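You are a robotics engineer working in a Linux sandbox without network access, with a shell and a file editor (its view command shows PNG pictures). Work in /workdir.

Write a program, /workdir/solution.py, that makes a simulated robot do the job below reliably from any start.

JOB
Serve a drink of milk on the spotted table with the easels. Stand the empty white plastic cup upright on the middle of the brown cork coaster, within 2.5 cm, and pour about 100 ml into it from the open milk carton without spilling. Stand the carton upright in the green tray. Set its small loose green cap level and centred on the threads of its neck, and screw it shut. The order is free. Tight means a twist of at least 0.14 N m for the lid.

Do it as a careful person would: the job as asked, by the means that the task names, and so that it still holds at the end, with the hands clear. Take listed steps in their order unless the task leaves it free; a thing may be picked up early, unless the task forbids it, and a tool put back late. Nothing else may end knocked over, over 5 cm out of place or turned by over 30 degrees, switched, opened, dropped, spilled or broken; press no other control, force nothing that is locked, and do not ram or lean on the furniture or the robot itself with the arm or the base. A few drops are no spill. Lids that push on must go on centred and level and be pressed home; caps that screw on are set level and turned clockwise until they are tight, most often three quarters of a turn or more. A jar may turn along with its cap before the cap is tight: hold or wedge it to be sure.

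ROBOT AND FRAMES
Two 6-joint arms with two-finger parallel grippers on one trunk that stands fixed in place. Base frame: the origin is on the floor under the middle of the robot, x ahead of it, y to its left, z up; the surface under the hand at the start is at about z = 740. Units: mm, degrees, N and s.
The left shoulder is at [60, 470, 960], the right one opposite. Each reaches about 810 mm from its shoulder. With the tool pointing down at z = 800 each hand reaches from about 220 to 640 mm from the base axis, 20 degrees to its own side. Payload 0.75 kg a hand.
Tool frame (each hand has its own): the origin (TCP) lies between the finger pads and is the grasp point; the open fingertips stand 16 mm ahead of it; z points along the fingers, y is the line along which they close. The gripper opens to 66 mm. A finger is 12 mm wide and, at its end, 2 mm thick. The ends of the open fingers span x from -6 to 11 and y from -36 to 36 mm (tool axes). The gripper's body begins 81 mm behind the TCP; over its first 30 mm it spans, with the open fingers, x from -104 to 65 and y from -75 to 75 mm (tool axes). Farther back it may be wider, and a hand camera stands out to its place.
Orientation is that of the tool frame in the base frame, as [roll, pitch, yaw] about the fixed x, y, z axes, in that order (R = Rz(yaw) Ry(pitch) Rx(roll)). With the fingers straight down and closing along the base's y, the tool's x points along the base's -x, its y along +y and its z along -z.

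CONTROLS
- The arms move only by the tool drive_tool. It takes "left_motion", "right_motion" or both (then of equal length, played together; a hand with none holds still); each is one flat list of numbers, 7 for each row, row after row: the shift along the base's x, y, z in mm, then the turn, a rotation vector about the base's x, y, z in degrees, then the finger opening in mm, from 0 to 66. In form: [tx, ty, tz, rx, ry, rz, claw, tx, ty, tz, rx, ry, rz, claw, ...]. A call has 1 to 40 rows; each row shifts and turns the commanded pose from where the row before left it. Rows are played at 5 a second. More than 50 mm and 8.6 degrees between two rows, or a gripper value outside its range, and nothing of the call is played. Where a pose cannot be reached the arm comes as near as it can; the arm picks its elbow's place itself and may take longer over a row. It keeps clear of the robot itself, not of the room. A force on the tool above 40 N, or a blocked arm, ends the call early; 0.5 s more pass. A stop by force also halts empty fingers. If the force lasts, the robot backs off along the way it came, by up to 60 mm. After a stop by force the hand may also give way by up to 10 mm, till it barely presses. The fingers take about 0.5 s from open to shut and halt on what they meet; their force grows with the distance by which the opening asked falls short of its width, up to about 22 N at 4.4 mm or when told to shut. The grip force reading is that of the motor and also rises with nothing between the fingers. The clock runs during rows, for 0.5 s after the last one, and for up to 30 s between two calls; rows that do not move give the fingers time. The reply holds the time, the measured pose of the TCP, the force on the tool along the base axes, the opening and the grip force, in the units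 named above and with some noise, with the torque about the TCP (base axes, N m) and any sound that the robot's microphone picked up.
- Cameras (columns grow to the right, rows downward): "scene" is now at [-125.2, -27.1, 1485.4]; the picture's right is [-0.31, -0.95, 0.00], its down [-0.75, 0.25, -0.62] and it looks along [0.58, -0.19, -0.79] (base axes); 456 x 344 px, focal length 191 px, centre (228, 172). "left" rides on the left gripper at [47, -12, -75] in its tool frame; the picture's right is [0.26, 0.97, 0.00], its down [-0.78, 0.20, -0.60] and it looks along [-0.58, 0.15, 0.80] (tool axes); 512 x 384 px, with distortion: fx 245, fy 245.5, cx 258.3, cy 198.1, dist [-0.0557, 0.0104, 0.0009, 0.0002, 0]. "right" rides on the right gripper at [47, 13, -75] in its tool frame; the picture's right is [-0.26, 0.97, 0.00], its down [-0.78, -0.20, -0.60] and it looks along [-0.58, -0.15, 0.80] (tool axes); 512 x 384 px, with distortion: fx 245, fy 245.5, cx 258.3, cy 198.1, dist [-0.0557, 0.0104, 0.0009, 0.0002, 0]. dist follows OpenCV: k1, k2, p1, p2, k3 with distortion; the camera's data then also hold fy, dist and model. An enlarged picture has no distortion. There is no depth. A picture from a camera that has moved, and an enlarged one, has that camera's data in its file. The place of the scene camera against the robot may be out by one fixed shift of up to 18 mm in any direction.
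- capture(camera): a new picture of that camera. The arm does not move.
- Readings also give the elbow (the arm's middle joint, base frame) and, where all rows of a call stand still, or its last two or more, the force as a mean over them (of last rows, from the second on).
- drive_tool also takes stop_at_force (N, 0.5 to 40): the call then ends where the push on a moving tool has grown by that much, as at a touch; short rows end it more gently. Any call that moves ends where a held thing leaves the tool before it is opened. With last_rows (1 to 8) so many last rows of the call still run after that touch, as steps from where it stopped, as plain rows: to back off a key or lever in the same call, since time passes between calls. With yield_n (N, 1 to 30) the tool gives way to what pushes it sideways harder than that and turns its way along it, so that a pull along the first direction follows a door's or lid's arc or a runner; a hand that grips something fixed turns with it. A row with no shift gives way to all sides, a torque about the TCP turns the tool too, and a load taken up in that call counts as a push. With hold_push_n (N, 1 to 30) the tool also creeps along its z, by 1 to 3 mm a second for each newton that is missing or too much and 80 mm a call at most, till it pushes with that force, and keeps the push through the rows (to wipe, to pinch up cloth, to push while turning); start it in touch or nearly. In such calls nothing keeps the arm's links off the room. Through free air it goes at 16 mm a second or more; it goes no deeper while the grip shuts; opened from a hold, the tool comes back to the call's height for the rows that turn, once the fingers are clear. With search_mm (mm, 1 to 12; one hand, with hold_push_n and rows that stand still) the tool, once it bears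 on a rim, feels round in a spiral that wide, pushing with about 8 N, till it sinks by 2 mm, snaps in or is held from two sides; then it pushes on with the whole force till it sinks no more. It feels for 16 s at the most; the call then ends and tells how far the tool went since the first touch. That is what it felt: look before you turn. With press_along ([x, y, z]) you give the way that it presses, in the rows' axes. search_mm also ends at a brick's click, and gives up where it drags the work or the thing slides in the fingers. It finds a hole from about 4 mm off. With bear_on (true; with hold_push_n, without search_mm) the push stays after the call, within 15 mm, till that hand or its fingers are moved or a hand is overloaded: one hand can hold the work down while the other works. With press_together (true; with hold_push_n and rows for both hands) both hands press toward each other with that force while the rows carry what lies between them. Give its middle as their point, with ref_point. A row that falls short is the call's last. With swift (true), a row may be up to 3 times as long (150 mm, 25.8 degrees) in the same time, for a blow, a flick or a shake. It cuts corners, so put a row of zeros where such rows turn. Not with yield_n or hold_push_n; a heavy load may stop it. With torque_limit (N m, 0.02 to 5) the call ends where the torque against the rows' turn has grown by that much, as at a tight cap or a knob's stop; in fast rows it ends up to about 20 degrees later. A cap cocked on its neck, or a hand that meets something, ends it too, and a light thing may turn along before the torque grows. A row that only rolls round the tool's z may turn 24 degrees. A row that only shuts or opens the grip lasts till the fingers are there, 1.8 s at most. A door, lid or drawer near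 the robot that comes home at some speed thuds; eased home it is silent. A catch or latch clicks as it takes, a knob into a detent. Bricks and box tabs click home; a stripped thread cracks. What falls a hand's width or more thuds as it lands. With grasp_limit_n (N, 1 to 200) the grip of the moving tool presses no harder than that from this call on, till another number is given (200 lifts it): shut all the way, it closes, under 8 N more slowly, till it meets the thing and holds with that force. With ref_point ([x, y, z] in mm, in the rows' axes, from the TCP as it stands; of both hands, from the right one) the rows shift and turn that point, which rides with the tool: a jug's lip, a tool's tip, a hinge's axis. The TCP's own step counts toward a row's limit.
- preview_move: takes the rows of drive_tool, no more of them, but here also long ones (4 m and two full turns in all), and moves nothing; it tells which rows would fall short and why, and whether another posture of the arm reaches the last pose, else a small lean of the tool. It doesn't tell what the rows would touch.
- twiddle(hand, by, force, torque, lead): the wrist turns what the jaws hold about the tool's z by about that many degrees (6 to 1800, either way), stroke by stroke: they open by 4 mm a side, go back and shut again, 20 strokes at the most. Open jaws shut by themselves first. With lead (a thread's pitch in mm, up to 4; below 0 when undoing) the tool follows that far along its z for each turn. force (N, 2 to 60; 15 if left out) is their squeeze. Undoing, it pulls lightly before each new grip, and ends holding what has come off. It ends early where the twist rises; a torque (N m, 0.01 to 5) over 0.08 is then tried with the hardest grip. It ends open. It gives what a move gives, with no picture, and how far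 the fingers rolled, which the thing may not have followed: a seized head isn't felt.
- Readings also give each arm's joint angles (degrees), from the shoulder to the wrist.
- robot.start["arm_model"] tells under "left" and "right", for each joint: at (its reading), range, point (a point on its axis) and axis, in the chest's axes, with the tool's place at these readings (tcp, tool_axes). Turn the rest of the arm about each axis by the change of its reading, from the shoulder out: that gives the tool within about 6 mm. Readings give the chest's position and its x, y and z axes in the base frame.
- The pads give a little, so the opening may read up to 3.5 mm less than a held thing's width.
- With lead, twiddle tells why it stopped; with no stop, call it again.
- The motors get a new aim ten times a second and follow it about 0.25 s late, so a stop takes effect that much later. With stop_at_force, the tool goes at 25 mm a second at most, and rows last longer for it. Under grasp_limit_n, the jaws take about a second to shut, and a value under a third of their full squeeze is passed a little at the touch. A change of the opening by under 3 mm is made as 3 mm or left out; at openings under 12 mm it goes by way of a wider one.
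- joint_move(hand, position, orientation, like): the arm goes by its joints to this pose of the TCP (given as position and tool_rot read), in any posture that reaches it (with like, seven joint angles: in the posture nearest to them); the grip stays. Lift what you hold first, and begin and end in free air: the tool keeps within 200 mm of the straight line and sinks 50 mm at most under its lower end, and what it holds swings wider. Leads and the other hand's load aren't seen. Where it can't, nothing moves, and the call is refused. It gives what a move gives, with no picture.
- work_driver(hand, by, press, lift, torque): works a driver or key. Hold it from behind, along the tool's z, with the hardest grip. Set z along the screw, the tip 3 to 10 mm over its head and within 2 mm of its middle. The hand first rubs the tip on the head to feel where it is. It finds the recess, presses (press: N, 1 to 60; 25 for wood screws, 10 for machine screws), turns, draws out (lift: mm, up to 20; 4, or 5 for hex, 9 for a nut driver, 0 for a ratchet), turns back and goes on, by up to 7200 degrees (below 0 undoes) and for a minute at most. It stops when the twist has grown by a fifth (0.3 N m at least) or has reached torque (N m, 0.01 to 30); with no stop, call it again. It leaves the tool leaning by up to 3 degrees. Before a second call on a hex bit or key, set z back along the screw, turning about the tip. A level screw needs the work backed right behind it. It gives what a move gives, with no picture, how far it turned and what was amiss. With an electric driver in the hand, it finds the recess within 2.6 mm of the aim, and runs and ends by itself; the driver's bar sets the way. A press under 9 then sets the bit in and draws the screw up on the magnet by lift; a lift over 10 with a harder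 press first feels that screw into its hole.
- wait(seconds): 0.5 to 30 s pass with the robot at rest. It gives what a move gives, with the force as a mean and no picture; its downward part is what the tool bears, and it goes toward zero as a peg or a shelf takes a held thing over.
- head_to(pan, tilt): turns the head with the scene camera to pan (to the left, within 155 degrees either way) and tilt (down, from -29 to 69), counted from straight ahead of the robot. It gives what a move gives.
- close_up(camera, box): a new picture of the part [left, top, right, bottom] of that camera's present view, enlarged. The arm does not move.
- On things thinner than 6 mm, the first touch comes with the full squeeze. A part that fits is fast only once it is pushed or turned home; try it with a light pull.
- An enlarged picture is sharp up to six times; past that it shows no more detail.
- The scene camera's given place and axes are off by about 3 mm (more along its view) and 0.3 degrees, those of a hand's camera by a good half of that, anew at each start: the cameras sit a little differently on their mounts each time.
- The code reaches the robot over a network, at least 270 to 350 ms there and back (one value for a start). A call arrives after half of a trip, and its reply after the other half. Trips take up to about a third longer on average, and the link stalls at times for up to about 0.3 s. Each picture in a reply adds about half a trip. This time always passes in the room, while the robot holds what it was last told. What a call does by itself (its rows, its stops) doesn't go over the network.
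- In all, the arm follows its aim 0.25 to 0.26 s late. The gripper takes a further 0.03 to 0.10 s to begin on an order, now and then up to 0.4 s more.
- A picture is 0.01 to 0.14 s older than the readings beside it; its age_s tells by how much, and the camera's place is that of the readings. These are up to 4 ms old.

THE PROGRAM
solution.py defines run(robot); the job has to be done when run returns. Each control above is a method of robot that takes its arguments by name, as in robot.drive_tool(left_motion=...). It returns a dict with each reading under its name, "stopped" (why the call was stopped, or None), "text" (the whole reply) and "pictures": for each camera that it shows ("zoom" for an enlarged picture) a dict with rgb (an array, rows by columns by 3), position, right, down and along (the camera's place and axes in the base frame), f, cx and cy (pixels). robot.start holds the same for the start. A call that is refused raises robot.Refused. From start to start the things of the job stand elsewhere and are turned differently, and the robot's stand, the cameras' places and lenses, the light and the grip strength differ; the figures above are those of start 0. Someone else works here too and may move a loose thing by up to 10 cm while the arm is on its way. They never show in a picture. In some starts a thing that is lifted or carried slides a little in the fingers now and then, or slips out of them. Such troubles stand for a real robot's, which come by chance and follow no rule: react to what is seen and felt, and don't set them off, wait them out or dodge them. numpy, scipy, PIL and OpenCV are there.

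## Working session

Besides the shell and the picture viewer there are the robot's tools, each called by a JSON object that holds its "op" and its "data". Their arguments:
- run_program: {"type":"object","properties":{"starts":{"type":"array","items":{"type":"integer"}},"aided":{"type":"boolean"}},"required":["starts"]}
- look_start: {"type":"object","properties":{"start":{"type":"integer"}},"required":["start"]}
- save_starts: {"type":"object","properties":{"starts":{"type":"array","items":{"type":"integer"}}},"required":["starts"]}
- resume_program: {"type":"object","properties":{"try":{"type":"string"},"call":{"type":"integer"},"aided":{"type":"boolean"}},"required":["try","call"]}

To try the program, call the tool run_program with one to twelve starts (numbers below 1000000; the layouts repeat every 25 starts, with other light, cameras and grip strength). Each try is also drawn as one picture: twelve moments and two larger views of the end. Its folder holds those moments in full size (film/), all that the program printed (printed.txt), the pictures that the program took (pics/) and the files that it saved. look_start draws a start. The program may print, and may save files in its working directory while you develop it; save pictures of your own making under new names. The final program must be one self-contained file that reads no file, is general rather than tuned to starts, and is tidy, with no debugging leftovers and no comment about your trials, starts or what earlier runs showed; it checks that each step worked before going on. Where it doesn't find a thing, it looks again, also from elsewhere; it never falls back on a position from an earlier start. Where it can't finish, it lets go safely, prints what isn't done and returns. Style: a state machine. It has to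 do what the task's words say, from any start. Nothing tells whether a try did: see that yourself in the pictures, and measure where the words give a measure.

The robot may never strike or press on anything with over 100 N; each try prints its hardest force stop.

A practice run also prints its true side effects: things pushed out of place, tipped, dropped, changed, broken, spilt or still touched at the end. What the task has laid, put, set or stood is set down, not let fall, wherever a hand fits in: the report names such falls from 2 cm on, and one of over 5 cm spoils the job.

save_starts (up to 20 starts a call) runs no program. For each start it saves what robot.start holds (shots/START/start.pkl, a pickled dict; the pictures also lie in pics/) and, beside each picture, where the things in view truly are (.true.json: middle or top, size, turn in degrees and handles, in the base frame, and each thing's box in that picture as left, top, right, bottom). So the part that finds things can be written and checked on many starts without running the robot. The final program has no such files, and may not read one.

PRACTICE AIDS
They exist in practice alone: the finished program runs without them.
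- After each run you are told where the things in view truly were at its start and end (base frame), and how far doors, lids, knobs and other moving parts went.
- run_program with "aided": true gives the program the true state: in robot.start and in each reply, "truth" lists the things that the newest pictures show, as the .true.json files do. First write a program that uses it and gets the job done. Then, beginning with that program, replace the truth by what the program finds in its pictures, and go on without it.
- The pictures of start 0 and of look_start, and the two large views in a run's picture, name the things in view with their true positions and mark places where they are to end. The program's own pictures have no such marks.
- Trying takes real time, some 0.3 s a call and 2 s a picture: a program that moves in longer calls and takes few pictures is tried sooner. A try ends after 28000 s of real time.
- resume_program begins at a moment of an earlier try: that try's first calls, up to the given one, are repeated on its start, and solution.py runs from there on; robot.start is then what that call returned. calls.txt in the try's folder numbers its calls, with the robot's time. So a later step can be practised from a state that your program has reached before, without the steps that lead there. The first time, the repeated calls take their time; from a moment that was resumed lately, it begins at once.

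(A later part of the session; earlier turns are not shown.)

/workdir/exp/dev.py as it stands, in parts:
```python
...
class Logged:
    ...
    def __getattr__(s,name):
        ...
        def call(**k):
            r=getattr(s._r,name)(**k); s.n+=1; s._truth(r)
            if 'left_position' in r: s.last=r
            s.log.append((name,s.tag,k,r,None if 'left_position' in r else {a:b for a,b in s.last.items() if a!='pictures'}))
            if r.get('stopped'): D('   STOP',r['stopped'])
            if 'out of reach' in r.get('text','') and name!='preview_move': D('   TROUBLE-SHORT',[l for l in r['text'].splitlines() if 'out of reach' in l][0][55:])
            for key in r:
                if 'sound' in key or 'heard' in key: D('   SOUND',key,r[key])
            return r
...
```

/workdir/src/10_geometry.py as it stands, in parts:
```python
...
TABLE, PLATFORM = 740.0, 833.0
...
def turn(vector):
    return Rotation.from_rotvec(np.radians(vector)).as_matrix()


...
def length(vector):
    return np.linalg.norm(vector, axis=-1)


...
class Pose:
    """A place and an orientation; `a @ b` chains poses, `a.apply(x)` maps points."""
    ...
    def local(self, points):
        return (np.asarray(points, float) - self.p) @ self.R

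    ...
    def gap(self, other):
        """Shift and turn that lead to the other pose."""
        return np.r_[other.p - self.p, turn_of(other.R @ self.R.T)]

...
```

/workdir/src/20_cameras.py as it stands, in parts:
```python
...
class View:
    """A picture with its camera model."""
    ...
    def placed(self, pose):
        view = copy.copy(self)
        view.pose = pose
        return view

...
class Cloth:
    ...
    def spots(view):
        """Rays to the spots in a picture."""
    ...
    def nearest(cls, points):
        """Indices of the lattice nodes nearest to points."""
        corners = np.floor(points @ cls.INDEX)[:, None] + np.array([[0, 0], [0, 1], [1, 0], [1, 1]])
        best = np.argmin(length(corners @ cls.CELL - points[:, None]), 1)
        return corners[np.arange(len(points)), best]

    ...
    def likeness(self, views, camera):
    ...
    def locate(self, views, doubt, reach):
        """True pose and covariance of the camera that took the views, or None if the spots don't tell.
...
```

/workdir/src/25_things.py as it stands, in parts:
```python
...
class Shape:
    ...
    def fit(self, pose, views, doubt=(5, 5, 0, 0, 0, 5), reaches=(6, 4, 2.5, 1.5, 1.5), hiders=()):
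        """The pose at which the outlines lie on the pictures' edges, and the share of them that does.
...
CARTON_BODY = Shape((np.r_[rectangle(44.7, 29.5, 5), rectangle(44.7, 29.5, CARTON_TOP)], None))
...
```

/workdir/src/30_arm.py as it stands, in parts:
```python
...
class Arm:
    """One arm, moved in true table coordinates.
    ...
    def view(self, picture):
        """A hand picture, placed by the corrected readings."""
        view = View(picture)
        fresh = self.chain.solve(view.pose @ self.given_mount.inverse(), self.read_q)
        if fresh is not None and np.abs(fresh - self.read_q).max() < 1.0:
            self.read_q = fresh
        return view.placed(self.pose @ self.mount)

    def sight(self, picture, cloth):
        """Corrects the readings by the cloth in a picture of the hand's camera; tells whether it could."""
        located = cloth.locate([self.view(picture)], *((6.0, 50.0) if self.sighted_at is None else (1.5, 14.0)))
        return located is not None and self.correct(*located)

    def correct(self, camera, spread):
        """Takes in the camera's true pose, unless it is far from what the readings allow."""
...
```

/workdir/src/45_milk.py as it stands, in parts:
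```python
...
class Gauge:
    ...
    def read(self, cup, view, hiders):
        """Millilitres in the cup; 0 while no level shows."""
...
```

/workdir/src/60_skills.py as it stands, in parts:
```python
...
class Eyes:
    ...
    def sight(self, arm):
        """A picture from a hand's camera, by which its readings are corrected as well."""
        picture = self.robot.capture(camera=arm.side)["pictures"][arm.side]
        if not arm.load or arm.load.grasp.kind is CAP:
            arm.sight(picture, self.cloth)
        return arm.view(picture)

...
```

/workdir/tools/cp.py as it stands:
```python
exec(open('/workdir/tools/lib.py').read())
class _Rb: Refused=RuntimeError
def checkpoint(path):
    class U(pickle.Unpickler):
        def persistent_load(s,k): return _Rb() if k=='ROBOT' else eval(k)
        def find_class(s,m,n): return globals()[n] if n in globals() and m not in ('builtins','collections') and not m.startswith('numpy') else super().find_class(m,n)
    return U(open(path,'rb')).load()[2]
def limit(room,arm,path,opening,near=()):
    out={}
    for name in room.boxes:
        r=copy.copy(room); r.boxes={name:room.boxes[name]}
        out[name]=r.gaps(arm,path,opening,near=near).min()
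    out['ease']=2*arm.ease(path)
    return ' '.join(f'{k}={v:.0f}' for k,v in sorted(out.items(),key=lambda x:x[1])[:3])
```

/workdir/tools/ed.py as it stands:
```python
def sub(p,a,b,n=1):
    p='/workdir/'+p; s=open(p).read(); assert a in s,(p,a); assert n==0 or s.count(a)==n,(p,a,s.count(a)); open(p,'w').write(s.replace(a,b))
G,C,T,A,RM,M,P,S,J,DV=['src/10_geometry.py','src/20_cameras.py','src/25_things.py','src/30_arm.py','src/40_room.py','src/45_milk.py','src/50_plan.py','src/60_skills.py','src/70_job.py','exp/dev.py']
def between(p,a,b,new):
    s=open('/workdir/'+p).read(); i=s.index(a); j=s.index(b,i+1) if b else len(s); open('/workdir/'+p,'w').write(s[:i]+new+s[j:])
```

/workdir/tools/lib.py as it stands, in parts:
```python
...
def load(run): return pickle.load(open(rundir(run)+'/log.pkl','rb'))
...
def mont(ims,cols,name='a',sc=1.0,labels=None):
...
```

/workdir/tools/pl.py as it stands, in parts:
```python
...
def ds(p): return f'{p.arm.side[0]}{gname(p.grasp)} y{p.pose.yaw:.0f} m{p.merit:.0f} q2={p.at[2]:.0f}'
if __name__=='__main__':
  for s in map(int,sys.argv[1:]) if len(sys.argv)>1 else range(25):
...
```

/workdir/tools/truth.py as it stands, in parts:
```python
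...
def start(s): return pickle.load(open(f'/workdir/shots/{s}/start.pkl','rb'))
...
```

View /workdir/view/a.png

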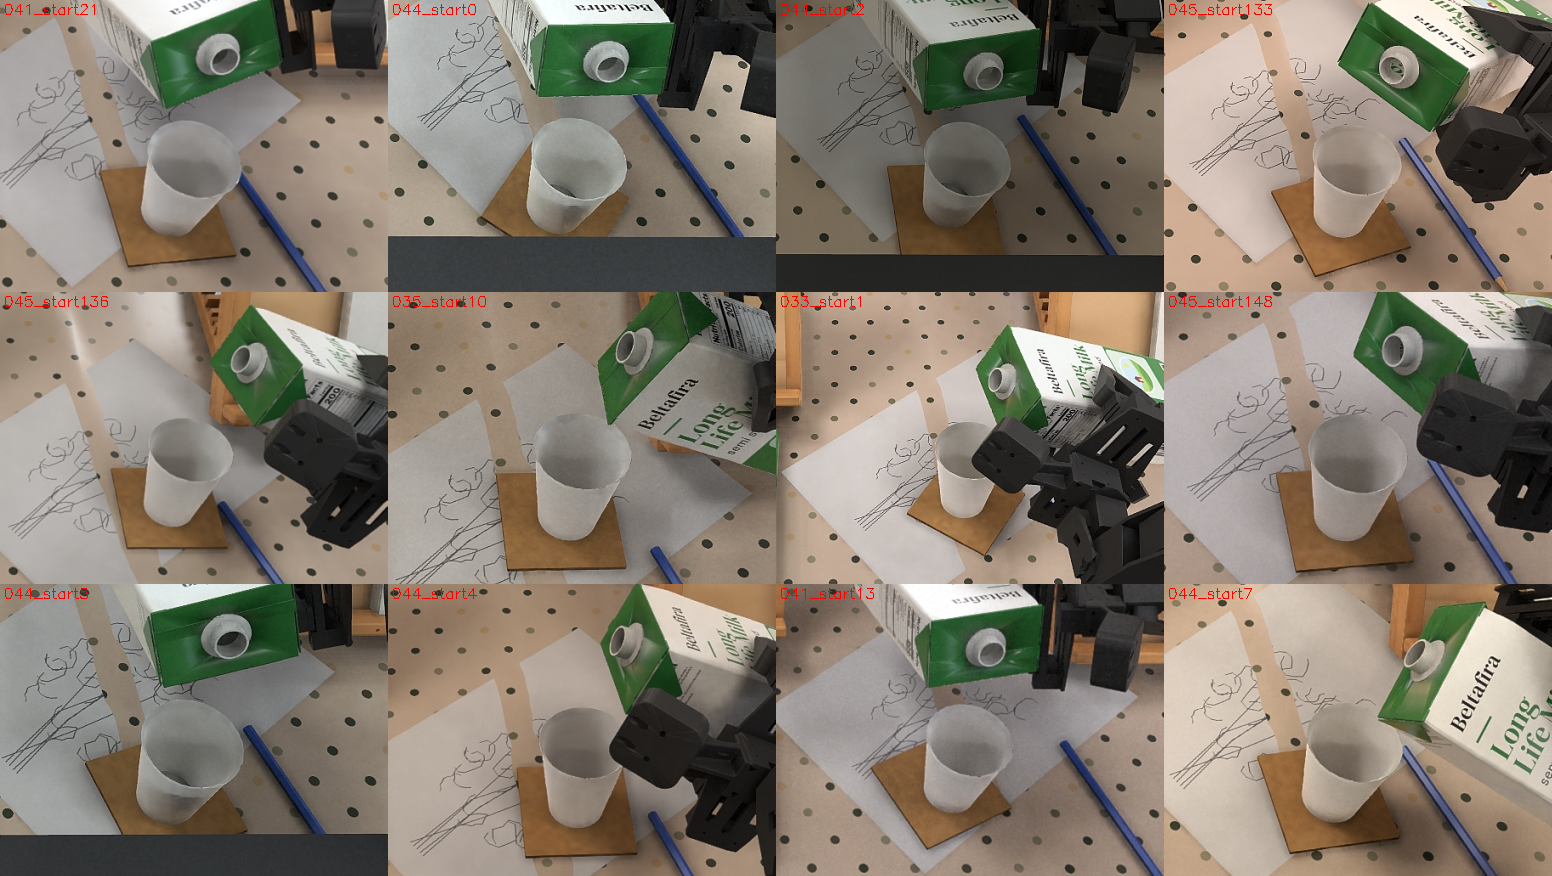

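```bash
cd /workdir; ls runs/045_start136; grep -rih "spil" runs/*/*.txt runs/*/*.json 2>/dev/null | cut -c1-250 | sort | uniq -c | sort -rn | head -20; grep -n "TILT\|  go r" runs/045_start148/debug.txt | sed -n '/TILT/,$p' | head -70 | cut -c1-150; cat > /tmp/a.py <<'E'
exec(open('/workdir/tools/lib.py').read())
L=load('045_start148')
k=[i for i,e in enumerate(L) if e[0]=='cmd' and e[1]=='pour'][10]
for e in L[k:k+9]:
    if e[0]!='cmd': print(e[0],{a:(len(b)//7 if isinstance(b,list) else b) for a,b in e[2].items()},e[3].get('t'),list(e[3].get('pictures',{})),[p.get('age_s') for p in e[3].get('pictures',{}).values()])
E
python /tmp/a.py
```

```text
calls.txt
cp_11_stage_carton.pkl
cp_208_take_cap.pkl
cp_225_stand_carton.pkl
cp_245_seat_cap.pkl
cp_267_screw_cap.pkl
cp_26_set_carton.pkl
cp_291_let_go.pkl
cp_297_survey.pkl
cp_319_take_cup.pkl
cp_329_set_cup.pkl
cp_341_recover.pkl
cp_343_survey.pkl
cp_347_set_cup.pkl
cp_34_let_go.pkl
cp_359_let_go.pkl
cp_362_survey.pkl
cp_377_take_cup.pkl
cp_37_survey.pkl
cp_390_set_cup.pkl
cp_405_let_go.pkl
cp_408_survey.pkl
cp_417_take_cup.pkl
cp_427_set_cup.pkl
cp_438_let_go.pkl
cp_441_survey.pkl
cp_44_take_cup.pkl
cp_453_take_cup.pkl
cp_463_set_cup.pkl
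cp_474_let_go.pkl
cp_477_survey.pkl
cp_486_take_cup.pkl
cp_496_set_cup.pkl
cp_507_let_go.pkl
cp_510_survey.pkl
cp_526_recover.pkl
cp_528_survey.pkl
cp_53_set_cup.pkl
cp_542_recover.pkl
cp_544_survey.pkl
cp_558_recover.pkl
cp_560_survey.pkl
cp_574_recover.pkl
cp_576_survey.pkl
cp_590_recover.pkl
cp_592_wind_up.pkl
cp_62_let_go.pkl
cp_65_survey.pkl
cp_71_take_carton.pkl
cp_87_pour.pkl
debug.txt
film
film.png
log.pkl
pics
printed.txt
solution.py
94:[65 155]   TILT 66.0 65.9 ml 0.0
95:[66 159]   go r [ 391.4 -251.   878.9] gap [-0.1 -0.5 -1.   0.  -0.2 -0.2] calls 1 open 60.5 F [  1.    5.2 -12. ]
100:[68 159]   TILT 77.0 76.9 ml 0.0
101:[69 163]   go r [ 391.4 -251.2  877.4] gap [-1.1 -0.7 -1.8 -0.2  0.1 -0.1] calls 1 open 60.5 F [-1.4  2.4 -6.2]
105:[71 163]   TILT 77.9 77.6 ml 0.0
106:[72 166]   go r [ 391.5 -251.3  875.9] gap [ 0.8  1.7  1.8  0.5 -0.1  0.1] calls 1 open 60.5 F [ -1.9  -1.1 -12.6]
110:[74 166]   TILT 78.8 79.2 ml 0.0
111:[75 168]   go r [ 391.5 -251.4  874.5] gap [-0.5 -1.  -1.8 -0.6  0.2 -0.1] calls 1 open 60.5 F [ 0.9  0.4 -3.3]
115:[77 168]   TILT 79.7 79.3 ml 0.0
116:[78 172]   go r [ 391.5 -251.5  873. ] gap [-0.1  0.6  1.3  0.1  0.  -0.1] calls 1 open 60.5 F [-3.1 -0.6 -5.9]
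120:[80 172]   TILT 80.6 80.8 ml 0.0
121:[81 174]   go r [ 391.6 -251.6  871.4] gap [-0.7 -0.   0.7 -0.2 -0.2  0.3] calls 1 open 60.5 F [ 0.2 -1.9 -5.8]
125:[83 174]   TILT 81.5 81.3 ml 0.0
126:[84 177]   go r [ 391.6 -251.7  869.9] gap [ 0.1 -0.7  0.3  0.4  0.1 -0.3] calls 1 open 60.5 F [  0.7   4.4 -13.7]
130:[86 177]   TILT 82.4 82.8 ml 0.0
131:[87 180]   go r [ 391.6 -251.7  869. ] gap [ 1.2  0.8  0.7  0.2 -0.3  0. ] calls 1 open 60.5 F [-1.8 -3.2 -9.4]
135:[89 180]   TILT 83.3 83.2 ml 0.0
136:[90 183]   go r [ 391.6 -251.7  870.4] gap [ 0.5  0.5  1.5  0.3 -0.5 -0.1] calls 1 open 60.5 F [  1.1  -0.8 -13. ]
140:[92 183]   TILT 84.2 84.4 ml 0.0
141:[93 186]   go r [ 391.6 -251.7  871.8] gap [0.7 1.  0.  0.  0.1 0.2] calls 1 open 60.5 F [ -1.4  -3.  -10.2]
145:[95 186]   TILT 85.1 85.1 ml 0.0
146:[96 190]   go r [ 391.6 -251.6  873.3] gap [-0.8 -0.4 -0.1  0.1  0.   0.1] calls 1 open 60.5 F [  1.9   2.4 -11.2]
150:[98 190]   TILT 86.0 86.1 ml 0.0
151:[99 192]   go r [ 391.6 -251.6  874.7] gap [ 0.4  0.2  0.9 -0.  -0.  -0.1] calls 1 open 60.5 F [ -0.2   3.7 -11.5]
155:[101 192]   TILT 86.9 86.9 ml 0.0
156:[102 196]   go r [ 391.5 -251.5  876.1] gap [ 0.9 -0.   0.9  0.1 -0.1 -0. ] calls 1 open 60.5 F [ -1.2  -2.  -12.1]
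160:[104 196]   TILT 87.8 88.0 ml 0.0
161:[105 198]   go r [ 391.5 -251.4  877.5] gap [ 0.1  2.2  1.8  0.5 -0.2  0.4] calls 1 open 60.5 F [  0.7   0.  -13.2]
165:[107 198]   TILT 88.7 89.1 ml 0.0
166:[108 201]   go r [ 391.4 -251.2  878.8] gap [ 0.6 -0.2  1.1  0.2  0.  -0.3] calls 1 open 60.5 F [  0.    4.8 -14. ]
170:[110 201]   TILT 89.6 89.8 ml 0.0
171:[111 204]   go r [ 391.4 -251.1  880.2] gap [ 0.9  0.   1.4  0.1 -0.2 -0.2] calls 1 open 60.5 F [-1.4 -0.2 -9.5]
175:[113 204]   TILT 90.5 90.6 ml 0.0
176:[114 207]   go r [ 391.3 -250.9  881.6] gap [ 0.3  1.4  1.1  0.2 -0.   0.1] calls 1 open 60.5 F [ 0.2 -2.8 -9.8]
180:[116 207]   TILT 91.4 91.6 ml 0.0
181:[117 210]   go r [ 391.2 -250.7  882.6] gap [-0.6  0.2  0.7  0.  -0.2  0.2] calls 1 open 60.5 F [ 0.2  0.7 -8.6]
185:[119 210]   TILT 92.3 92.3 ml 0.0
186:[120 213]   go r [ 391.2 -250.5  883.6] gap [ 0.6  0.5  0.8  0.2 -0.1 -0.1] calls 1 open 60.5 F [ 2.   0.6 -9.4]
190:[122 213]   TILT 93.2 93.3 ml 0.0
191:[123 216]   go r [ 391.1 -250.2  884.6] gap [ 0.4 -0.2 -0.5  0.1  0.   0. ] calls 1 open 60.5 F [ 0.3 -3.6 -7.3]
195:[125 216]   TILT 94.1 94.2 ml 0.0
196:[126 219]   go r [ 391.  -249.9  885.5] gap [-0.4  0.8  0.2  0.3  0.1  0.1] calls 1 open 60.5 F [ -3.2  -4.  -10.4]
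200:[128 219]   TILT 95.0 95.3 ml 18.4
201:[129 222]   go r [ 390.9 -249.7  886.3] gap [ 0.3 -0.3 -0.6 -0.   0.2 -0.2] calls 1 open 60.5 F [-1.8 -0.9 -7.6]
205:[131 222]   TILT 95.8 95.9 ml 40.5
206:[132 225]   go r [ 390.8 -249.5  886.9] gap [ 0.2  2.1  1.   0.4 -0.3  0.5] calls 1 open 60.5 F [ -2.8  -3.9 -13. ]
210:[134 225]   TILT 96.4 96.6 ml 61.0
211:[135 228]   go r [ 390.8 -249.4  887.2] gap [ 0.1 -1.6 -0.4 -0.1  0.1 -0.4] calls 1 open 60.5 F [  0.4   1.2 -11.1]
215:[137 228]   TILT 96.7 96.6 ml 71.5
216:[138 231]   go r [ 390.7 -249.3  887.4] gap [ 0.4  0.8 -0.   0.2 -0.   0.1] calls 1 open 60.5 F [ -2.5  -6.  -10.5]
220:[140 231]   TILT 96.8 97.1 ml 85.0
221:[141 234]   go r [ 390.7 -249.3  887.5] gap [-0.5  1.5 -0.3  0.2  0.   0.3] calls 1 open 60.5 F [ -2.7  -4.5 -10.5]
225:[143 234]   TILT 96.9 96.9 ml 94.0
226:[144 238]   go r [ 391.6 -251.7  869.1] gap [-0.5 -1.5 -1.4 -0.8  0.  -0.1] calls 1 open 60.5 F [  1.8   0.8 -13.5]
230:[146 238]   TILT 82.9 82.1 ml 95.3
231:[148 244]   go r [ 391.6 -251.7  869.1] gap [ 0.3 -1.2 -1.  -0.3  0.1 -0.2] calls 1 open 60.5 F [ 0.9  0.7 -6.2]
235:[150 244]   TILT 82.9 82.7 ml 95.3
236:[151 249]   go r [ 390.1 -247.1  895.3] gap [-0.2  0.2 -0.7 -0.4  0.1  0.3] calls 1 open 60.5 F [-2.5 -4.  -7.1]
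261:[167 284]   go r [ 390.3 -247.2 1049.6] gap [ 0.6  2.2 -2.  -0.6  0.   0.5] calls 1 open 60.5 F [-0.8  3.6 -5.4]
266:[171 297]   go r [ 396.7  128.5 1072.5] gap [-0.6  0.1 -0.2  0.5  1.  -0.3] calls 2 open 60.5 F [ 5.3  7.  -3.4]
276:[175 307]   go r [396.1 126.6 857. ] gap [-2.4  1.2 -0.5  0.6  0.1  0.4] calls 1 open 60.5 F [-1.3 -5.1 -2.5]
277:[176 310]   go r [398.5 125.3 843.1] gap [-0.3 -0.4 -3.3 -0.5 -0.   0.1] calls 1 open 60.5 F [-10.9 -17.4   7.1]
336:[221 388]   go r [381.9  63.9 854.4] gap [ 0.1 -0.4  0.8 -0.1  0.  -0.2] calls 1 open 66.0 F [ 2.3  2.6 -5. ]
drive_tool {'right_motion': 6} 189.5 [] []
capture {'camera': 'right'} None ['right'] [0.019]
close_up {'camera': 'scene', 'box': 0} None ['zoom'] [0.024]
drive_tool {'right_motion': 6} 192.5 [] []
capture {'camera': 'right'} None ['right'] [0.029]
```

```bash
cd /workdir; cat > tools/aims.py <<'E'
exec(open('/workdir/tools/lib.py').read())
for d in sorted(sum((glob.glob(f'/workdir/runs/{a}*') for a in sys.argv[1:]),[])):
    try: L=pickle.load(open(d+'/log.pkl','rb'))
    except Exception: continue
    out=[]
    for e in L:
        if e[0]=='capture': last=list(e[3]['pictures'].values())[0]
        if e[0]=='cmd' and e[1]=='fit' and e[2]=='CARTON_BODY' and e[3][1]=='aim':
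            pose=Pose(e[3][2],e[3][3]); v=View(last).placed(Pose(*e[3][6][0])); doubt=(5,5,2,0,0,2)
            fits=[CARTON_BODY.fit(pose,[v],doubt,(9,6,4,2.5,1.5,1.5))]+[CARTON_BODY.fit(pose@Pose((0,a,0)),[v],doubt,(2.5,1.5,1.5)) for a in range(-6,7,2)]
            b=max(fits,key=lambda f:f[1]-0.02*abs(pose.local(f[0].p)[0]))
            f=lambda x:'%5.1f %5.1f %.2f'%(*pose.local(x[0].p)[:2],x[1])
            out.append(f(fits[0])+(' => '+f(b) if length(b[0].p-fits[0][0].p)>1.5 else ''))
    print(d.split('/')[-1].ljust(13),' | '.join(out))
E
python tools/aims.py 041 043 044 045 | cut -c1-260
```

```text
041_start13     3.1   1.5 0.95 |  -0.2   0.2 0.79 |  -0.2  -0.4 0.88
041_start14   
041_start17     1.8   1.2 0.89 |   0.0   0.2 0.88 |   0.2   0.1 0.82 |  -3.6   1.7 0.84 |  -0.0   0.5 0.90 |   0.3  -0.5 0.66
041_start18     3.6   0.7 0.91 |   0.1   0.1 0.94 |  -0.6  -0.1 0.91
041_start19     2.5   1.1 0.88 |  -0.3  -0.2 0.94 |  -0.2  -0.2 0.89
041_start21     4.5   1.3 0.94 |   0.2  -0.1 0.94 |  -0.3  -0.0 0.87
041_start22     0.6   0.2 0.94 |   0.3  -0.0 0.90 |  -0.1   0.0 0.83
041_start24   
043_start14     1.9   0.2 0.80 |  -0.2  -0.2 0.93 |   0.1  -0.1 0.89
043_start24     3.2   0.1 0.80 |   0.4  -0.3 0.93 |  -0.7   0.5 0.79 |   3.2   0.2 0.92 |   0.1  -0.5 0.92 |  -0.3   0.4 0.85 |  -5.3   1.9 0.82 =>  -0.8   0.2 0.81 |   1.2   0.2 0.83 |   4.3  -1.3 0.51 =>   0.7   1.9 0.68
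044_start0      0.4  -0.9 0.93 |  -0.0  -0.0 0.87 |   0.2  -0.0 0.87
044_start1      1.6  -1.5 0.83 |  -6.3  -0.1 0.88 |  -0.0   0.2 0.89 |  -2.1   1.8 0.83 |   0.7  -0.1 0.92 |   0.1  -0.0 0.89 |   1.6   5.6 0.59 |  -1.5   1.1 0.85 |  -1.6   0.3 0.68
044_start2      4.4   1.0 0.85 |   0.5  -0.3 0.90 |  -0.5  -0.3 0.88
044_start24     2.7   0.4 0.89 |   0.3  -0.4 0.91 |  -0.9   0.5 0.81 |   2.3   1.1 0.91 |   0.8   0.1 0.83 |  -0.4  -0.4 0.82
044_start3      3.5  -1.7 0.68 =>   1.6  -2.9 0.66 |   1.6   0.5 0.78 |  -0.4  -0.1 0.81
044_start4      3.1   2.9 0.69 |  -0.3  -0.1 0.67 |   0.2   0.2 0.84 |  -1.2   5.6 0.89 |   0.4   0.3 0.79 |  -1.0  -0.3 0.80
044_start5      2.5  -1.5 0.89 |   0.3   0.0 0.84 |  -0.2  -0.2 0.73
044_start7      4.2   2.0 0.85 |   0.5  -0.4 0.85 |  -0.3  -0.3 0.79
045_start1      0.9  -0.8 0.80 |   0.4  -0.3 0.84 |  -0.2   0.4 0.86
045_start131   -0.1   0.4 0.84 |   0.4   0.2 0.87 |  -0.5  -0.4 0.81
045_start133    2.2   0.0 0.90 |   0.2  -0.1 0.92 |  -0.3  -0.2 0.87
045_start134    1.3   1.4 0.77 |   0.7  -0.1 0.85 |   0.3  -0.1 0.89
045_start135    2.7  -0.6 0.94 |   0.1  -0.4 0.92 |   0.3   0.2 0.84 |  -1.8  -0.1 0.93 |   0.3   0.0 0.91 |   0.1   0.2 0.84 |  -1.9   0.4 0.92 |   0.2  -0.1 0.92 |   0.3  -0.1 0.82 |  -2.1   0.4 0.93 |   0.5  -0.2 0.90 |  -0.1  -0.0 0.79 |   2.4   1.0 0.88 |
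045_start136    3.8  -1.8 0.87 |   0.2  -0.7 0.75 |   0.0   0.1 0.74
045_start137    3.2   0.1 0.88 |   0.0   0.1 0.82 |   0.1  -0.1 0.85 |  -4.3   1.6 0.71 =>   2.3  -0.5 0.87 |  -6.1   2.3 0.73 =>   6.3  -1.8 0.86 |   1.4   0.8 0.77
045_start140    0.1  -8.0 0.66 |   2.2  -0.2 0.72 |   0.8   0.4 0.76
045_start141    2.3   0.2 0.94 |   0.0  -0.0 0.93 |  -0.4   0.4 0.70 |   1.9   0.4 0.89 |  -0.0   0.1 0.88 |   0.0  -0.2 0.84
045_start142    1.2   1.3 0.89 |   0.2   0.2 0.88 |   0.1   0.1 0.83
045_start145  
045_start148    1.4   0.7 0.89 |   0.3  -0.0 0.89 |  -0.7  -0.4 0.88
```

```bash
cd /workdir; grep -h "sight \(left\|right\)" runs/045_start140/debug.txt | head -20; echo; for r in runs/04[1345]*; do echo -n "$(basename $r) $(grep -c 'sight \(left\|right\) True' $r/debug.txt)/$(grep -c 'sight \(left\|right\) ' $r/debug.txt); "; done; echo; cat > tools/sg.py <<'E'
exec(open('/workdir/tools/cp.py').read())
import re
def replay(d,verbose=True):
    L=pickle.load(open(d+'/log.pkl','rb')); cps=sorted(glob.glob(d+'/cp_*'),key=lambda p:int(p.split('cp_')[-1].split('_')[0]))
    if not cps: return
    cloth=checkpoint(cps[0]).cloth; rb=_Rb(); rb.start=L[0][1]
    arms={s:Arm(rb,s) for s in('left','right')}
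    calls={(int(m[1]),m[2]):m[3] for m in re.finditer(r'\[(\d+) \d+\]   sight (\w+) (\w+)',open(d+'/debug.txt').read())}
    out=[]
    def do(n,s,pic):
        a=arms[s]; a.view(pic); b=a.pose; ok=a.sight(pic,cloth); out.append(f"{n}{s[0]}{'' if calls.get((n,s))=='True' else '!'}:"+(f'{length(b.gap(a.pose)[:3]):.0f}' if ok else 'x'))
    for s in arms: do(0,s,rb.start['pictures'][s])
    n=0
    for e in L[1:]:
        if e[0]=='cmd': continue
        n+=1
        if 'left_position' in e[3]:
            for a in arms.values(): a.read(e[3])
        if e[0]=='capture' and e[2]['camera']!='scene' and (n,e[2]['camera']) in calls: do(n,e[2]['camera'],e[3]['pictures'][e[2]['camera']])
    print(d.split('/')[-1],' '.join(out),flush=True)
if __name__=='__main__':
    for d in sorted(sum((glob.glob(f'/workdir/runs/{a}*') for a in sys.argv[1:]),[])): replay(d)
E
python tools/sg.py 045_start140 045_start141 045_start148
```

```text
[0 0]   sight right True [-16.8  -4.6   3.4  -3.3   2.8  -2.2]
[0 0]   sight left True [-10.7 -10.3  -0.2   2.2  -5.9  -1.2]
[14 53]   sight left True [-3.1 -4.7  3.3 -1.   0.7 -0.9]
[18 58]   sight left False [ 0.4 -0.7  0.2 -0.1 -0.  -0. ]
[22 64]   sight left False [ 0.4 -0.5  0.2 -0.  -0.  -0.1]
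[24 68]   sight left False [ 0.2 -0.7  0.6 -0.2 -0.1 -0.1]
[55 131]   sight right False [ 0.7  0.3 -0.   0.   0.  -0. ]
[58 135]   sight right False [ 1.1  0.4  0.2  0.1 -0.  -0.1]
[70 157]   sight right False [ 0.6 -0.5 -0.   0.  -0.1 -0. ]
[73 161]   sight right False [ 0.3 -0.8  0.1  0.  -0.1 -0. ]
[85 182]   sight right False [ 1.1  0.1  0.1  0.  -0.1 -0.1]
[88 186]   sight right False [ 1.   0.2 -0.2 -0.  -0.  -0.1]
[100 208]   sight right False [ 1.   0.5  0.6  0.1 -0.1 -0.1]
[103 212]   sight right False [ 1.2  0.4  0.5  0.1 -0.1 -0.1]
[107 219]   sight right False [ 1.3  0.3  0.4  0.1 -0.1 -0.1]
[119 242]   sight right False [ 0.4 -0.8 -0.   0.  -0.1  0. ]
[122 246]   sight right False [ 0.7 -0.5 -0.2  0.  -0.1  0. ]
[134 268]   sight right False [ 0.7 -0.9  0.   0.  -0.  -0. ]
[137 271]   sight right False [ 0.7 -0.8  0.   0.  -0.  -0.1]
[149 293]   sight right False [ 0.3 -0.2 -0.1  0.  -0.1 -0. ]

041_start13 21/24; 041_start14 10/10; 041_start17 19/26; 041_start18 18/22; 041_start19 18/22; 041_start21 18/22; 041_start22 18/21; 041_start24 41/44; 043_start14 20/24; 043_start24 41/54; 044_start0 20/24; 044_start1 30/41; 044_start2 19/24; 044_start24 23/36; 044_start3 20/24; 044_start4 17/26; 044_start5 19/24; 044_start7 19/24; 045_start1 15/19; 045_start131 17/24; 045_start133 23/24; 045_start134 25/29; 045_start135 24/40; 045_start136 55/61; 045_start137 39/42; 045_start140 3/24; 045_start141 24/25; 045_start142 27/28; 045_start145 26/27; 045_start148 19/19; 
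045_start140 0l:15 0r:18 14l:7 18l!:x 22l!:x 24l!:x 55r!:x 58r!:x 70r!:x 73r!:x 85r!:x 88r!:x 100r!:x 103r!:x 107r!:x 119r!:x 122r!:x 134r!:x 137r!:x 149r!:x 152r!:x 164r!:x 167r!:x 169r!:x
045_start141 0l:18 0r:16 13r:6 16r:0 19r:0 48r:6 51r:0 54r:0 56r:0 171l:1 174l:0 182l:0 187l:0 189l:2 216r:1 219r:0 222r:0 224r!:1 228l:0 230l:0 246l:0 248l:1 249l:0 253l:0 263l:0
045_start148 0l:9 0r:10 14r:5 17r:1 19r:0 42r:3 45r:1 49r:0 51r:1 154l:3 157l:0 159l:0 163l:0 165l:1 184l:0 186l:0 187l:0 192l:0 198l:0
```

```bash
cd /workdir; cat > /tmp/e.py <<'E'
exec(open('/workdir/tools/ed.py').read())
sub(A,"(1.5, 14.0)))","(2.5, 30.0)))")
E
python /tmp/e.py; (python tools/sg.py 045_start140 045_start13 044 > /tmp/o1.txt &  python tools/sg.py 041 043 045_start14[1258] > /tmp/o2.txt; wait); cat /tmp/o1.txt /tmp/o2.txt | cut -c1-420
```

```text
044_start0 0l:7 0r:5 14r:1 17r:0 19r:0 21r:0 23r:0 47r:2 50r:0 52r:0 78r!:x 81r!:x 84r!:x 86r!:x 194l:2 197l:1 200l:0 204l:0 206l:1 220l:0 222l:1 223l:2 227l:1 234l:0
044_start1 0l:9 0r:13 13r:2 16r:1 18r:0 44r!:x 47r!:x 53r:x 55r!:x 92r!:x 95r!:x 97r!:x 99r!:x 192l:3 195l:0 198l:0 203l:0 205l:2 235r!:x 238r!:x 242r!:x 244r!:x 248l:0 250l:2 251l:0 261l:0 263l:1 273l:0 275l:0 285l:0 287l:0 297l:0 299l:0 309l:0 311l:0 321l:0 323l:0 333l:0 335l:0 345l:0 347l:2
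044_start2 0l:20 0r:10 14r:2 17r:0 19r:0 24r:0 26r:0 49r:2 52r:0 54r!:x 80r!:x 83r!:x 87r!:x 89r!:x 197l:3 200l:0 204l:0 211l:0 213l:1 227l:0 229l:1 230l:1 236l:0 243l:1
044_start24 0l:11 0r:12 13r:1 16r:1 18r:0 22r!:x 24r!:x 48r:1 51r:0 53r:0 82r!:x 85r!:x 87r!:x 89r!:x 119r!:x 122r!:x 127r!:x 129r!:x 229l:1 232l!:x 234l!:x 239l!:x 242l:0 261l:0 263l:0 279l:0 281l:0 282l:0 288l:0 297l:0 300l:0 308l:1 314l:0 317l:0 324l:1 330l:0
044_start3 0l:10 0r:6 13r:2 16r:1 18r:1 20r:0 22r:0 45r:2 48r:1 50r:0 78r!:x 81r!:x 85r!:x 87r!:x 204l:0 207l:1 215l:0 221l:0 223l:1 237l:0 239l:1 240l:0 245l:0 253l:1
044_start4 0l:13 0r:20 13l:0 16l:1 18l!:x 20l!:x 22l!:x 44r:6 47r:0 49r:0 77r!:x 80r!:x 82r!:x 110r!:x 112r!:x 114r!:x 213l:1 216l:0 219l:0 223l:0 225l:2 239l:0 241l:1 242l:0 249l:0 258l:0
044_start5 0l:7 0r:12 14r:1 17r:0 19r:0 21r:0 23r:0 47r:1 50r:1 52r:0 78r!:x 81r!:x 84r!:x 86r!:x 206l:3 209l:1 211l:0 215l!:x 217l:2 231l:0 233l:1 234l:0 243l:0 252l:0
044_start7 0l:9 0r:16 14r:1 17r:0 19r:0 21r:0 23r:0 46r:2 49r!:x 51r:0 73r!:x 76r!:x 80r!:x 82r!:x 203l:0 206l:1 209l:0 214l:0 216l:1 230l:0 232l:0 233l:1 239l:0 248l:0
045_start131 0l:11 0r:9 13r:3 16r:1 18r!:x 23r!:x 25r!:x 47r:2 50r:0 52r:0 78r!:x 81r!:x 84r!:x 86r!:x 195l:4 198l:0 202l:0 210l:0 212l:0 228l:0 230l:1 231l:0 238l:0 245l:0
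045_start133 0l:11 0r:14 14r:1 17r:1 19r:0 21r:0 23r:0 46r:1 49r:1 51r:0 77r:4 80r:1 82r!:0 84r:1 189l:1 192l:0 199l:0 203l:0 205l:2 220l:0 222l:0 223l:0 228l:1 234l:1
045_start134 0l:7 0r:7 14r:1 17r:0 19r:0 22r:0 24r:0 49r:1 52r:0 54r:0 56r:0 58r:0 81r:2 84r:1 87r:0 112r!:x 115r!:x 123r!:x 125r!:x 236l:3 239l:1 247l:0 255l:0 257l:2 273l:0 275l:2 276l:0 281l:0 285l:0
045_start135 0l:15 0r:7 14r:2 17r:0 19r:0 23r:0 25r:0 49r:3 52r:0 55r:0 82r!:x 85r!:x 91r!:x 93r!:x 132r!:x 135r!:x 140r!:x 142r!:x 181r!:x 184r!:x 186r!:x 188r!:x 226r!:x 229r!:x 232r!:x 234r!:x 274r:x 277r:1 280r:0 282r:0 392l:7 395l:1 398l:1 402l:0 404l:5 423l:0 425l:2 426l:0 435l:0 441l:0
045_start136 0l:9 0r:9 14r:1 17r:0 19r:0 22r:0 24r:0 46r:1 49r:0 51r:0 77r!:x 80r!:x 83r!:x 85r!:x 211l:2 214l:0 219l:0 227l:0 229l:1 248l:0 250l:1 251l:0 256l:0 266l:0 317r:0 321r:1 324r:0 327r:0 370r:0 379r:0 385r:0 388r!:x 419r:1 422r:1 425r:0 455r:2 458r:1 461r!:x 488r:1 491r:1 494r:0 518r:0 520r:1 523l:0 525l:0 534r:1 536r:1 539l:0 541l:0 550r:0 552r:1 555l:0 557l:0 566r:1 568r:1 571l:0 573l:0 582r:0 584r:1 587l
045_start137 0l:13 0r:12 13l:3 16l:0 18l:0 20l:0 45r:3 48r:0 50r:0 75r:2 79r!:x 82r!:x 84r!:x 225l:1 228l:0 235l:0 239l:0 241l:2 261l:0 263l:0 274r:1 276r:1 280l:0 282l:0 288r:1 290r:0 294l:0 296l:0 302r:1 304r:1 308l:0 310l:0 316r:1 318r:1 322l:0 324l:0 330r:0 332r:0 336l:0 338l:0 341l:0 343l:1
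045_start140 0l:15 0r:18 14l:x 18l!:x 22l!:x 24l!:x 55r!:18 58r!:1 70r!:1 73r!:x 85r!:1 88r!:0 100r!:1 103r!:0 107r!:0 119r!:1 122r!:1 134r!:1 137r!:0 149r!:1 152r!:1 164r!:1 167r!:0 169r!:x
041_start13 0l:15 0r:14 13r:4 16r:1 18r:0 23r:0 25r:0 49r:1 52r:0 54r:0 79r:1 82r:0 84r:0 112r!:x 117r!:x 119r!:x 233l:3 236l:1 241l:0 245l:2 247l:1 248l:0 253l:0 260l:0
041_start14 0l:17 0r:15 14r:2 17r:2 19r:0 24r:0 26r:0 48r:3 51r:1 53r:0
041_start17 0l:7 0r:7 14r:1 17r:0 19r:0 22r:0 24r:0 48r:1 51r:0 53r:0 77r:1 80r!:x 85r!:x 87r!:x 219r!:x 222r!:x 227r!:x 229r!:x 234l:1 237l:0 239l:0 243l:1 245l:1 246l:0 251l:0 258l:0
041_start18 0l:11 0r:7 14r:2 17r:1 19r:0 21r:0 23r:0 47r:1 50r:0 52r:0 78r!:x 81r!:x 85r!:x 87r!:x 213l:1 216l:0 219l:0 229l:1 231l:0 232l:0 236l:0 241l:0
041_start19 0l:11 0r:11 14r:1 17r:0 19r:0 21r:0 23r!:x 47r:1 50r:0 52r:0 79r:2 82r!:x 86r!:x 88r!:x 203l:2 206l:0 212l:0 216l:1 218l:1 219l:0 223l:0 230l:1
041_start21 0l:10 0r:12 14r:1 17r:1 19r:0 21r:0 23r:0 47r:2 50r:0 52r:0 95r!:x 98r!:x 101r!:x 103r!:x 221l:2 224l:1 227l:0 231l:1 233l:1 234l:0 242l:0 249l:0
041_start22 0l:6 0r:9 13r:2 16r:0 18r:0 24r:0 26r:1 50r:1 53r:0 56r:0 83r!:x 85r!:x 87r!:x 220l:4 223l:1 226l:0 232l:0 234l:1 235l:0 243l:0 249l:0
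041_start24 0l:11 0r:12 13r:2 16r:1 18r:0 22r!:x 24r!:x 47r:2 50r:0 53r:0 75r:1 77r:1 86r:1 92r:0 104r:1 106r:1 112r:1 118r:1 120r:0 134r:1 136r:0 142r:1 148r!:x 160r:1 162r:1 165l:1 178r:1 180r:1 186r:1 192r:0 204r:1 206r:1 212r:0 218r:0 230r:1 232r:1 235l:0 237l:1 246r:1 248r:1 255r:1 261r:0 274r:0 276r:1
043_start14 0l:17 0r:15 14r:2 17r:0 19r:1 23r:1 25r:0 48r:4 51r:1 53r:0 79r:2 82r!:x 84r!:x 86r!:x 204l:3 207l:1 210l:0 214l!:x 216l:3 230l:0 232l:1 233l:0 241l:0 248l:0
043_start24 0l:11 0r:12 13r:2 16r:1 18r:0 22r!:x 24r!:x 48r:1 51r:0 53r:0 78r:0 81r:0 84r:0 110r:x 113r!:x 115r!:x 117r!:x 147r!:x 150r!:x 155r!:x 157r!:x 257l:0 260l!:x 264l!:x 268l!:x 271l:1 302r!:x 308r:3 314r:1 316r:1 320l:0 322l:1 323l:0 334l:0 336l:0 337l:0 348l:0 350l:0 351l:0 362l:0 364l:0 365l:0 376l:0 378l:0 379l:0 390l:0 392l:0 393l:0 404l:0 406l:0 407l:0 418l:0 420l:0 421l:0
045_start141 0l:18 0r:16 13r:6 16r:0 19r:0 48r:6 51r:0 54r:0 56r:0 171l:1 174l:0 182l:0 187l:0 189l:2 216r:1 219r:0 222r:0 224r!:1 228l:0 230l:0 246l:0 248l:1 249l:0 253l:0 263l:0
045_start142 0l:14 0r!:x 7r:12 15r:5 18r:1 20r:0 24r:0 26r:0 50r:1 53r:0 55r:0 78r:2 81r:1 85r:0 87r:0 192l:1 195l:0 197l:0 201l:0 203l:1 219l:0 221l:0 222l:0 228l:0 238l:0 241l:0 250l:0 255l:0
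045_start145 0l:11 0r!:x 7r:10 14r:3 16r:1 19l:1 21l:1 30r:1 32r:1 35l:1 37l:0 46r:1 48r:1 51l:0 53l:0 62r:1 64r:1 67l:0 69l:1 78r:1 80r:1 83l:1 85l:1 94r:1 96r:1 99l:1 101l:1
045_start148 0l:9 0r:10 14r:5 17r:1 19r:0 42r:3 45r:1 49r:0 51r:1 154l:3 157l:0 159l:0 163l:0 165l:1 184l:0 186l:0 187l:0 192l:0 198l:0
```

```bash
cd /workdir; cat > /tmp/a.py <<'E'
__name__='x'
exec(open('/workdir/tools/sg.py').read())
ims=[]
def sight(self,picture,cloth):
    v=self.view(picture)
    rays=cloth.spots(v)
    if self.side=='left': ims.append(v.rgb)
    for doubt,reach in ((1.5,14),(2.5,30),(6,50)):
        if len(rays)>=10 and self.side=='left':
            x,sp,ag=cloth.fit(rays,v.pose.p[2]-TABLE,doubt); R=turn(x[3:])@v.pose.R
            steps=cloth.nearest((v.pose.p[:2]-cloth.origin-x[:2])[None])+np.mgrid[-2:3,-2:3].reshape(2,-1).T
            c=[(np.round(p-v.pose.p[:2]),round(cloth.likeness([v],Pose((*p,TABLE+x[2]),R)),1)) for p in cloth.origin+x[:2]+steps@cloth.CELL if length(p-v.pose.p[:2])<55]
            print(self.side,doubt,len(rays),ag,'dz',round(TABLE+x[2]-v.pose.p[2],1),x[3:],sorted(c,key=lambda a:-a[1])[:3])
    located=cloth.locate([v],*((6.0,50.0) if self.sighted_at is None else (2.5,30.0)))
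    return located is not None and self.correct(*located)
Arm.sight=sight
replay('/workdir/runs/045_start140'); mont(ims,3,sc=0.8)
E
python /tmp/a.py | cut -c1-220
```

```text
left 1.5 126 107 dz -6.2 [ 2.22 -5.88 -1.21] [(array([-18., -12.]), np.float64(17.8)), (array([-45.,  10.]), np.float64(10.3)), (array([ 8., 10.]), np.float64(10.1))]
left 2.5 126 58 dz -3.9 [ 2.56 -4.6  -1.18] [(array([-10., -15.]), np.float64(17.1)), (array([-36.,   7.]), np.float64(10.5)), (array([16.,  7.]), np.float64(10.0))]
left 6 126 107 dz -6.2 [ 2.22 -5.88 -1.21] [(array([-18., -12.]), np.float64(17.8)), (array([-45.,  10.]), np.float64(10.3)), (array([ 8., 10.]), np.float64(10.1))]
left 1.5 32 12 dz 3.8 [-1.04  0.73 -1.07] [(array([-55.,  -3.]), np.float64(2.0)), (array([-29., -25.]), np.float64(1.0)), (array([50., -3.]), np.float64(0.7))]
left 2.5 32 10 dz 2.5 [-1.96  0.98 -1.45] [(array([-51.,   1.]), np.float64(1.8)), (array([-25., -20.]), np.float64(1.6)), (array([1., 1.]), np.float64(1.0))]
left 6 32 12 dz 3.8 [-1.04  0.73 -1.07] [(array([-55.,  -3.]), np.float64(2.0)), (array([-29., -25.]), np.float64(1.0)), (array([50., -3.]), np.float64(0.7))]
045_start140 0l:15 0r:18 14l:x 18l!:x 22l!:x 24l!:x 55r!:18 58r!:1 70r!:1 73r!:x 85r!:1 88r!:0 100r!:1 103r!:0 107r!:0 119r!:1 122r!:1 134r!:1 137r!:0 149r!:1 152r!:1 164r!:1 167r!:0 169r!:x
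```

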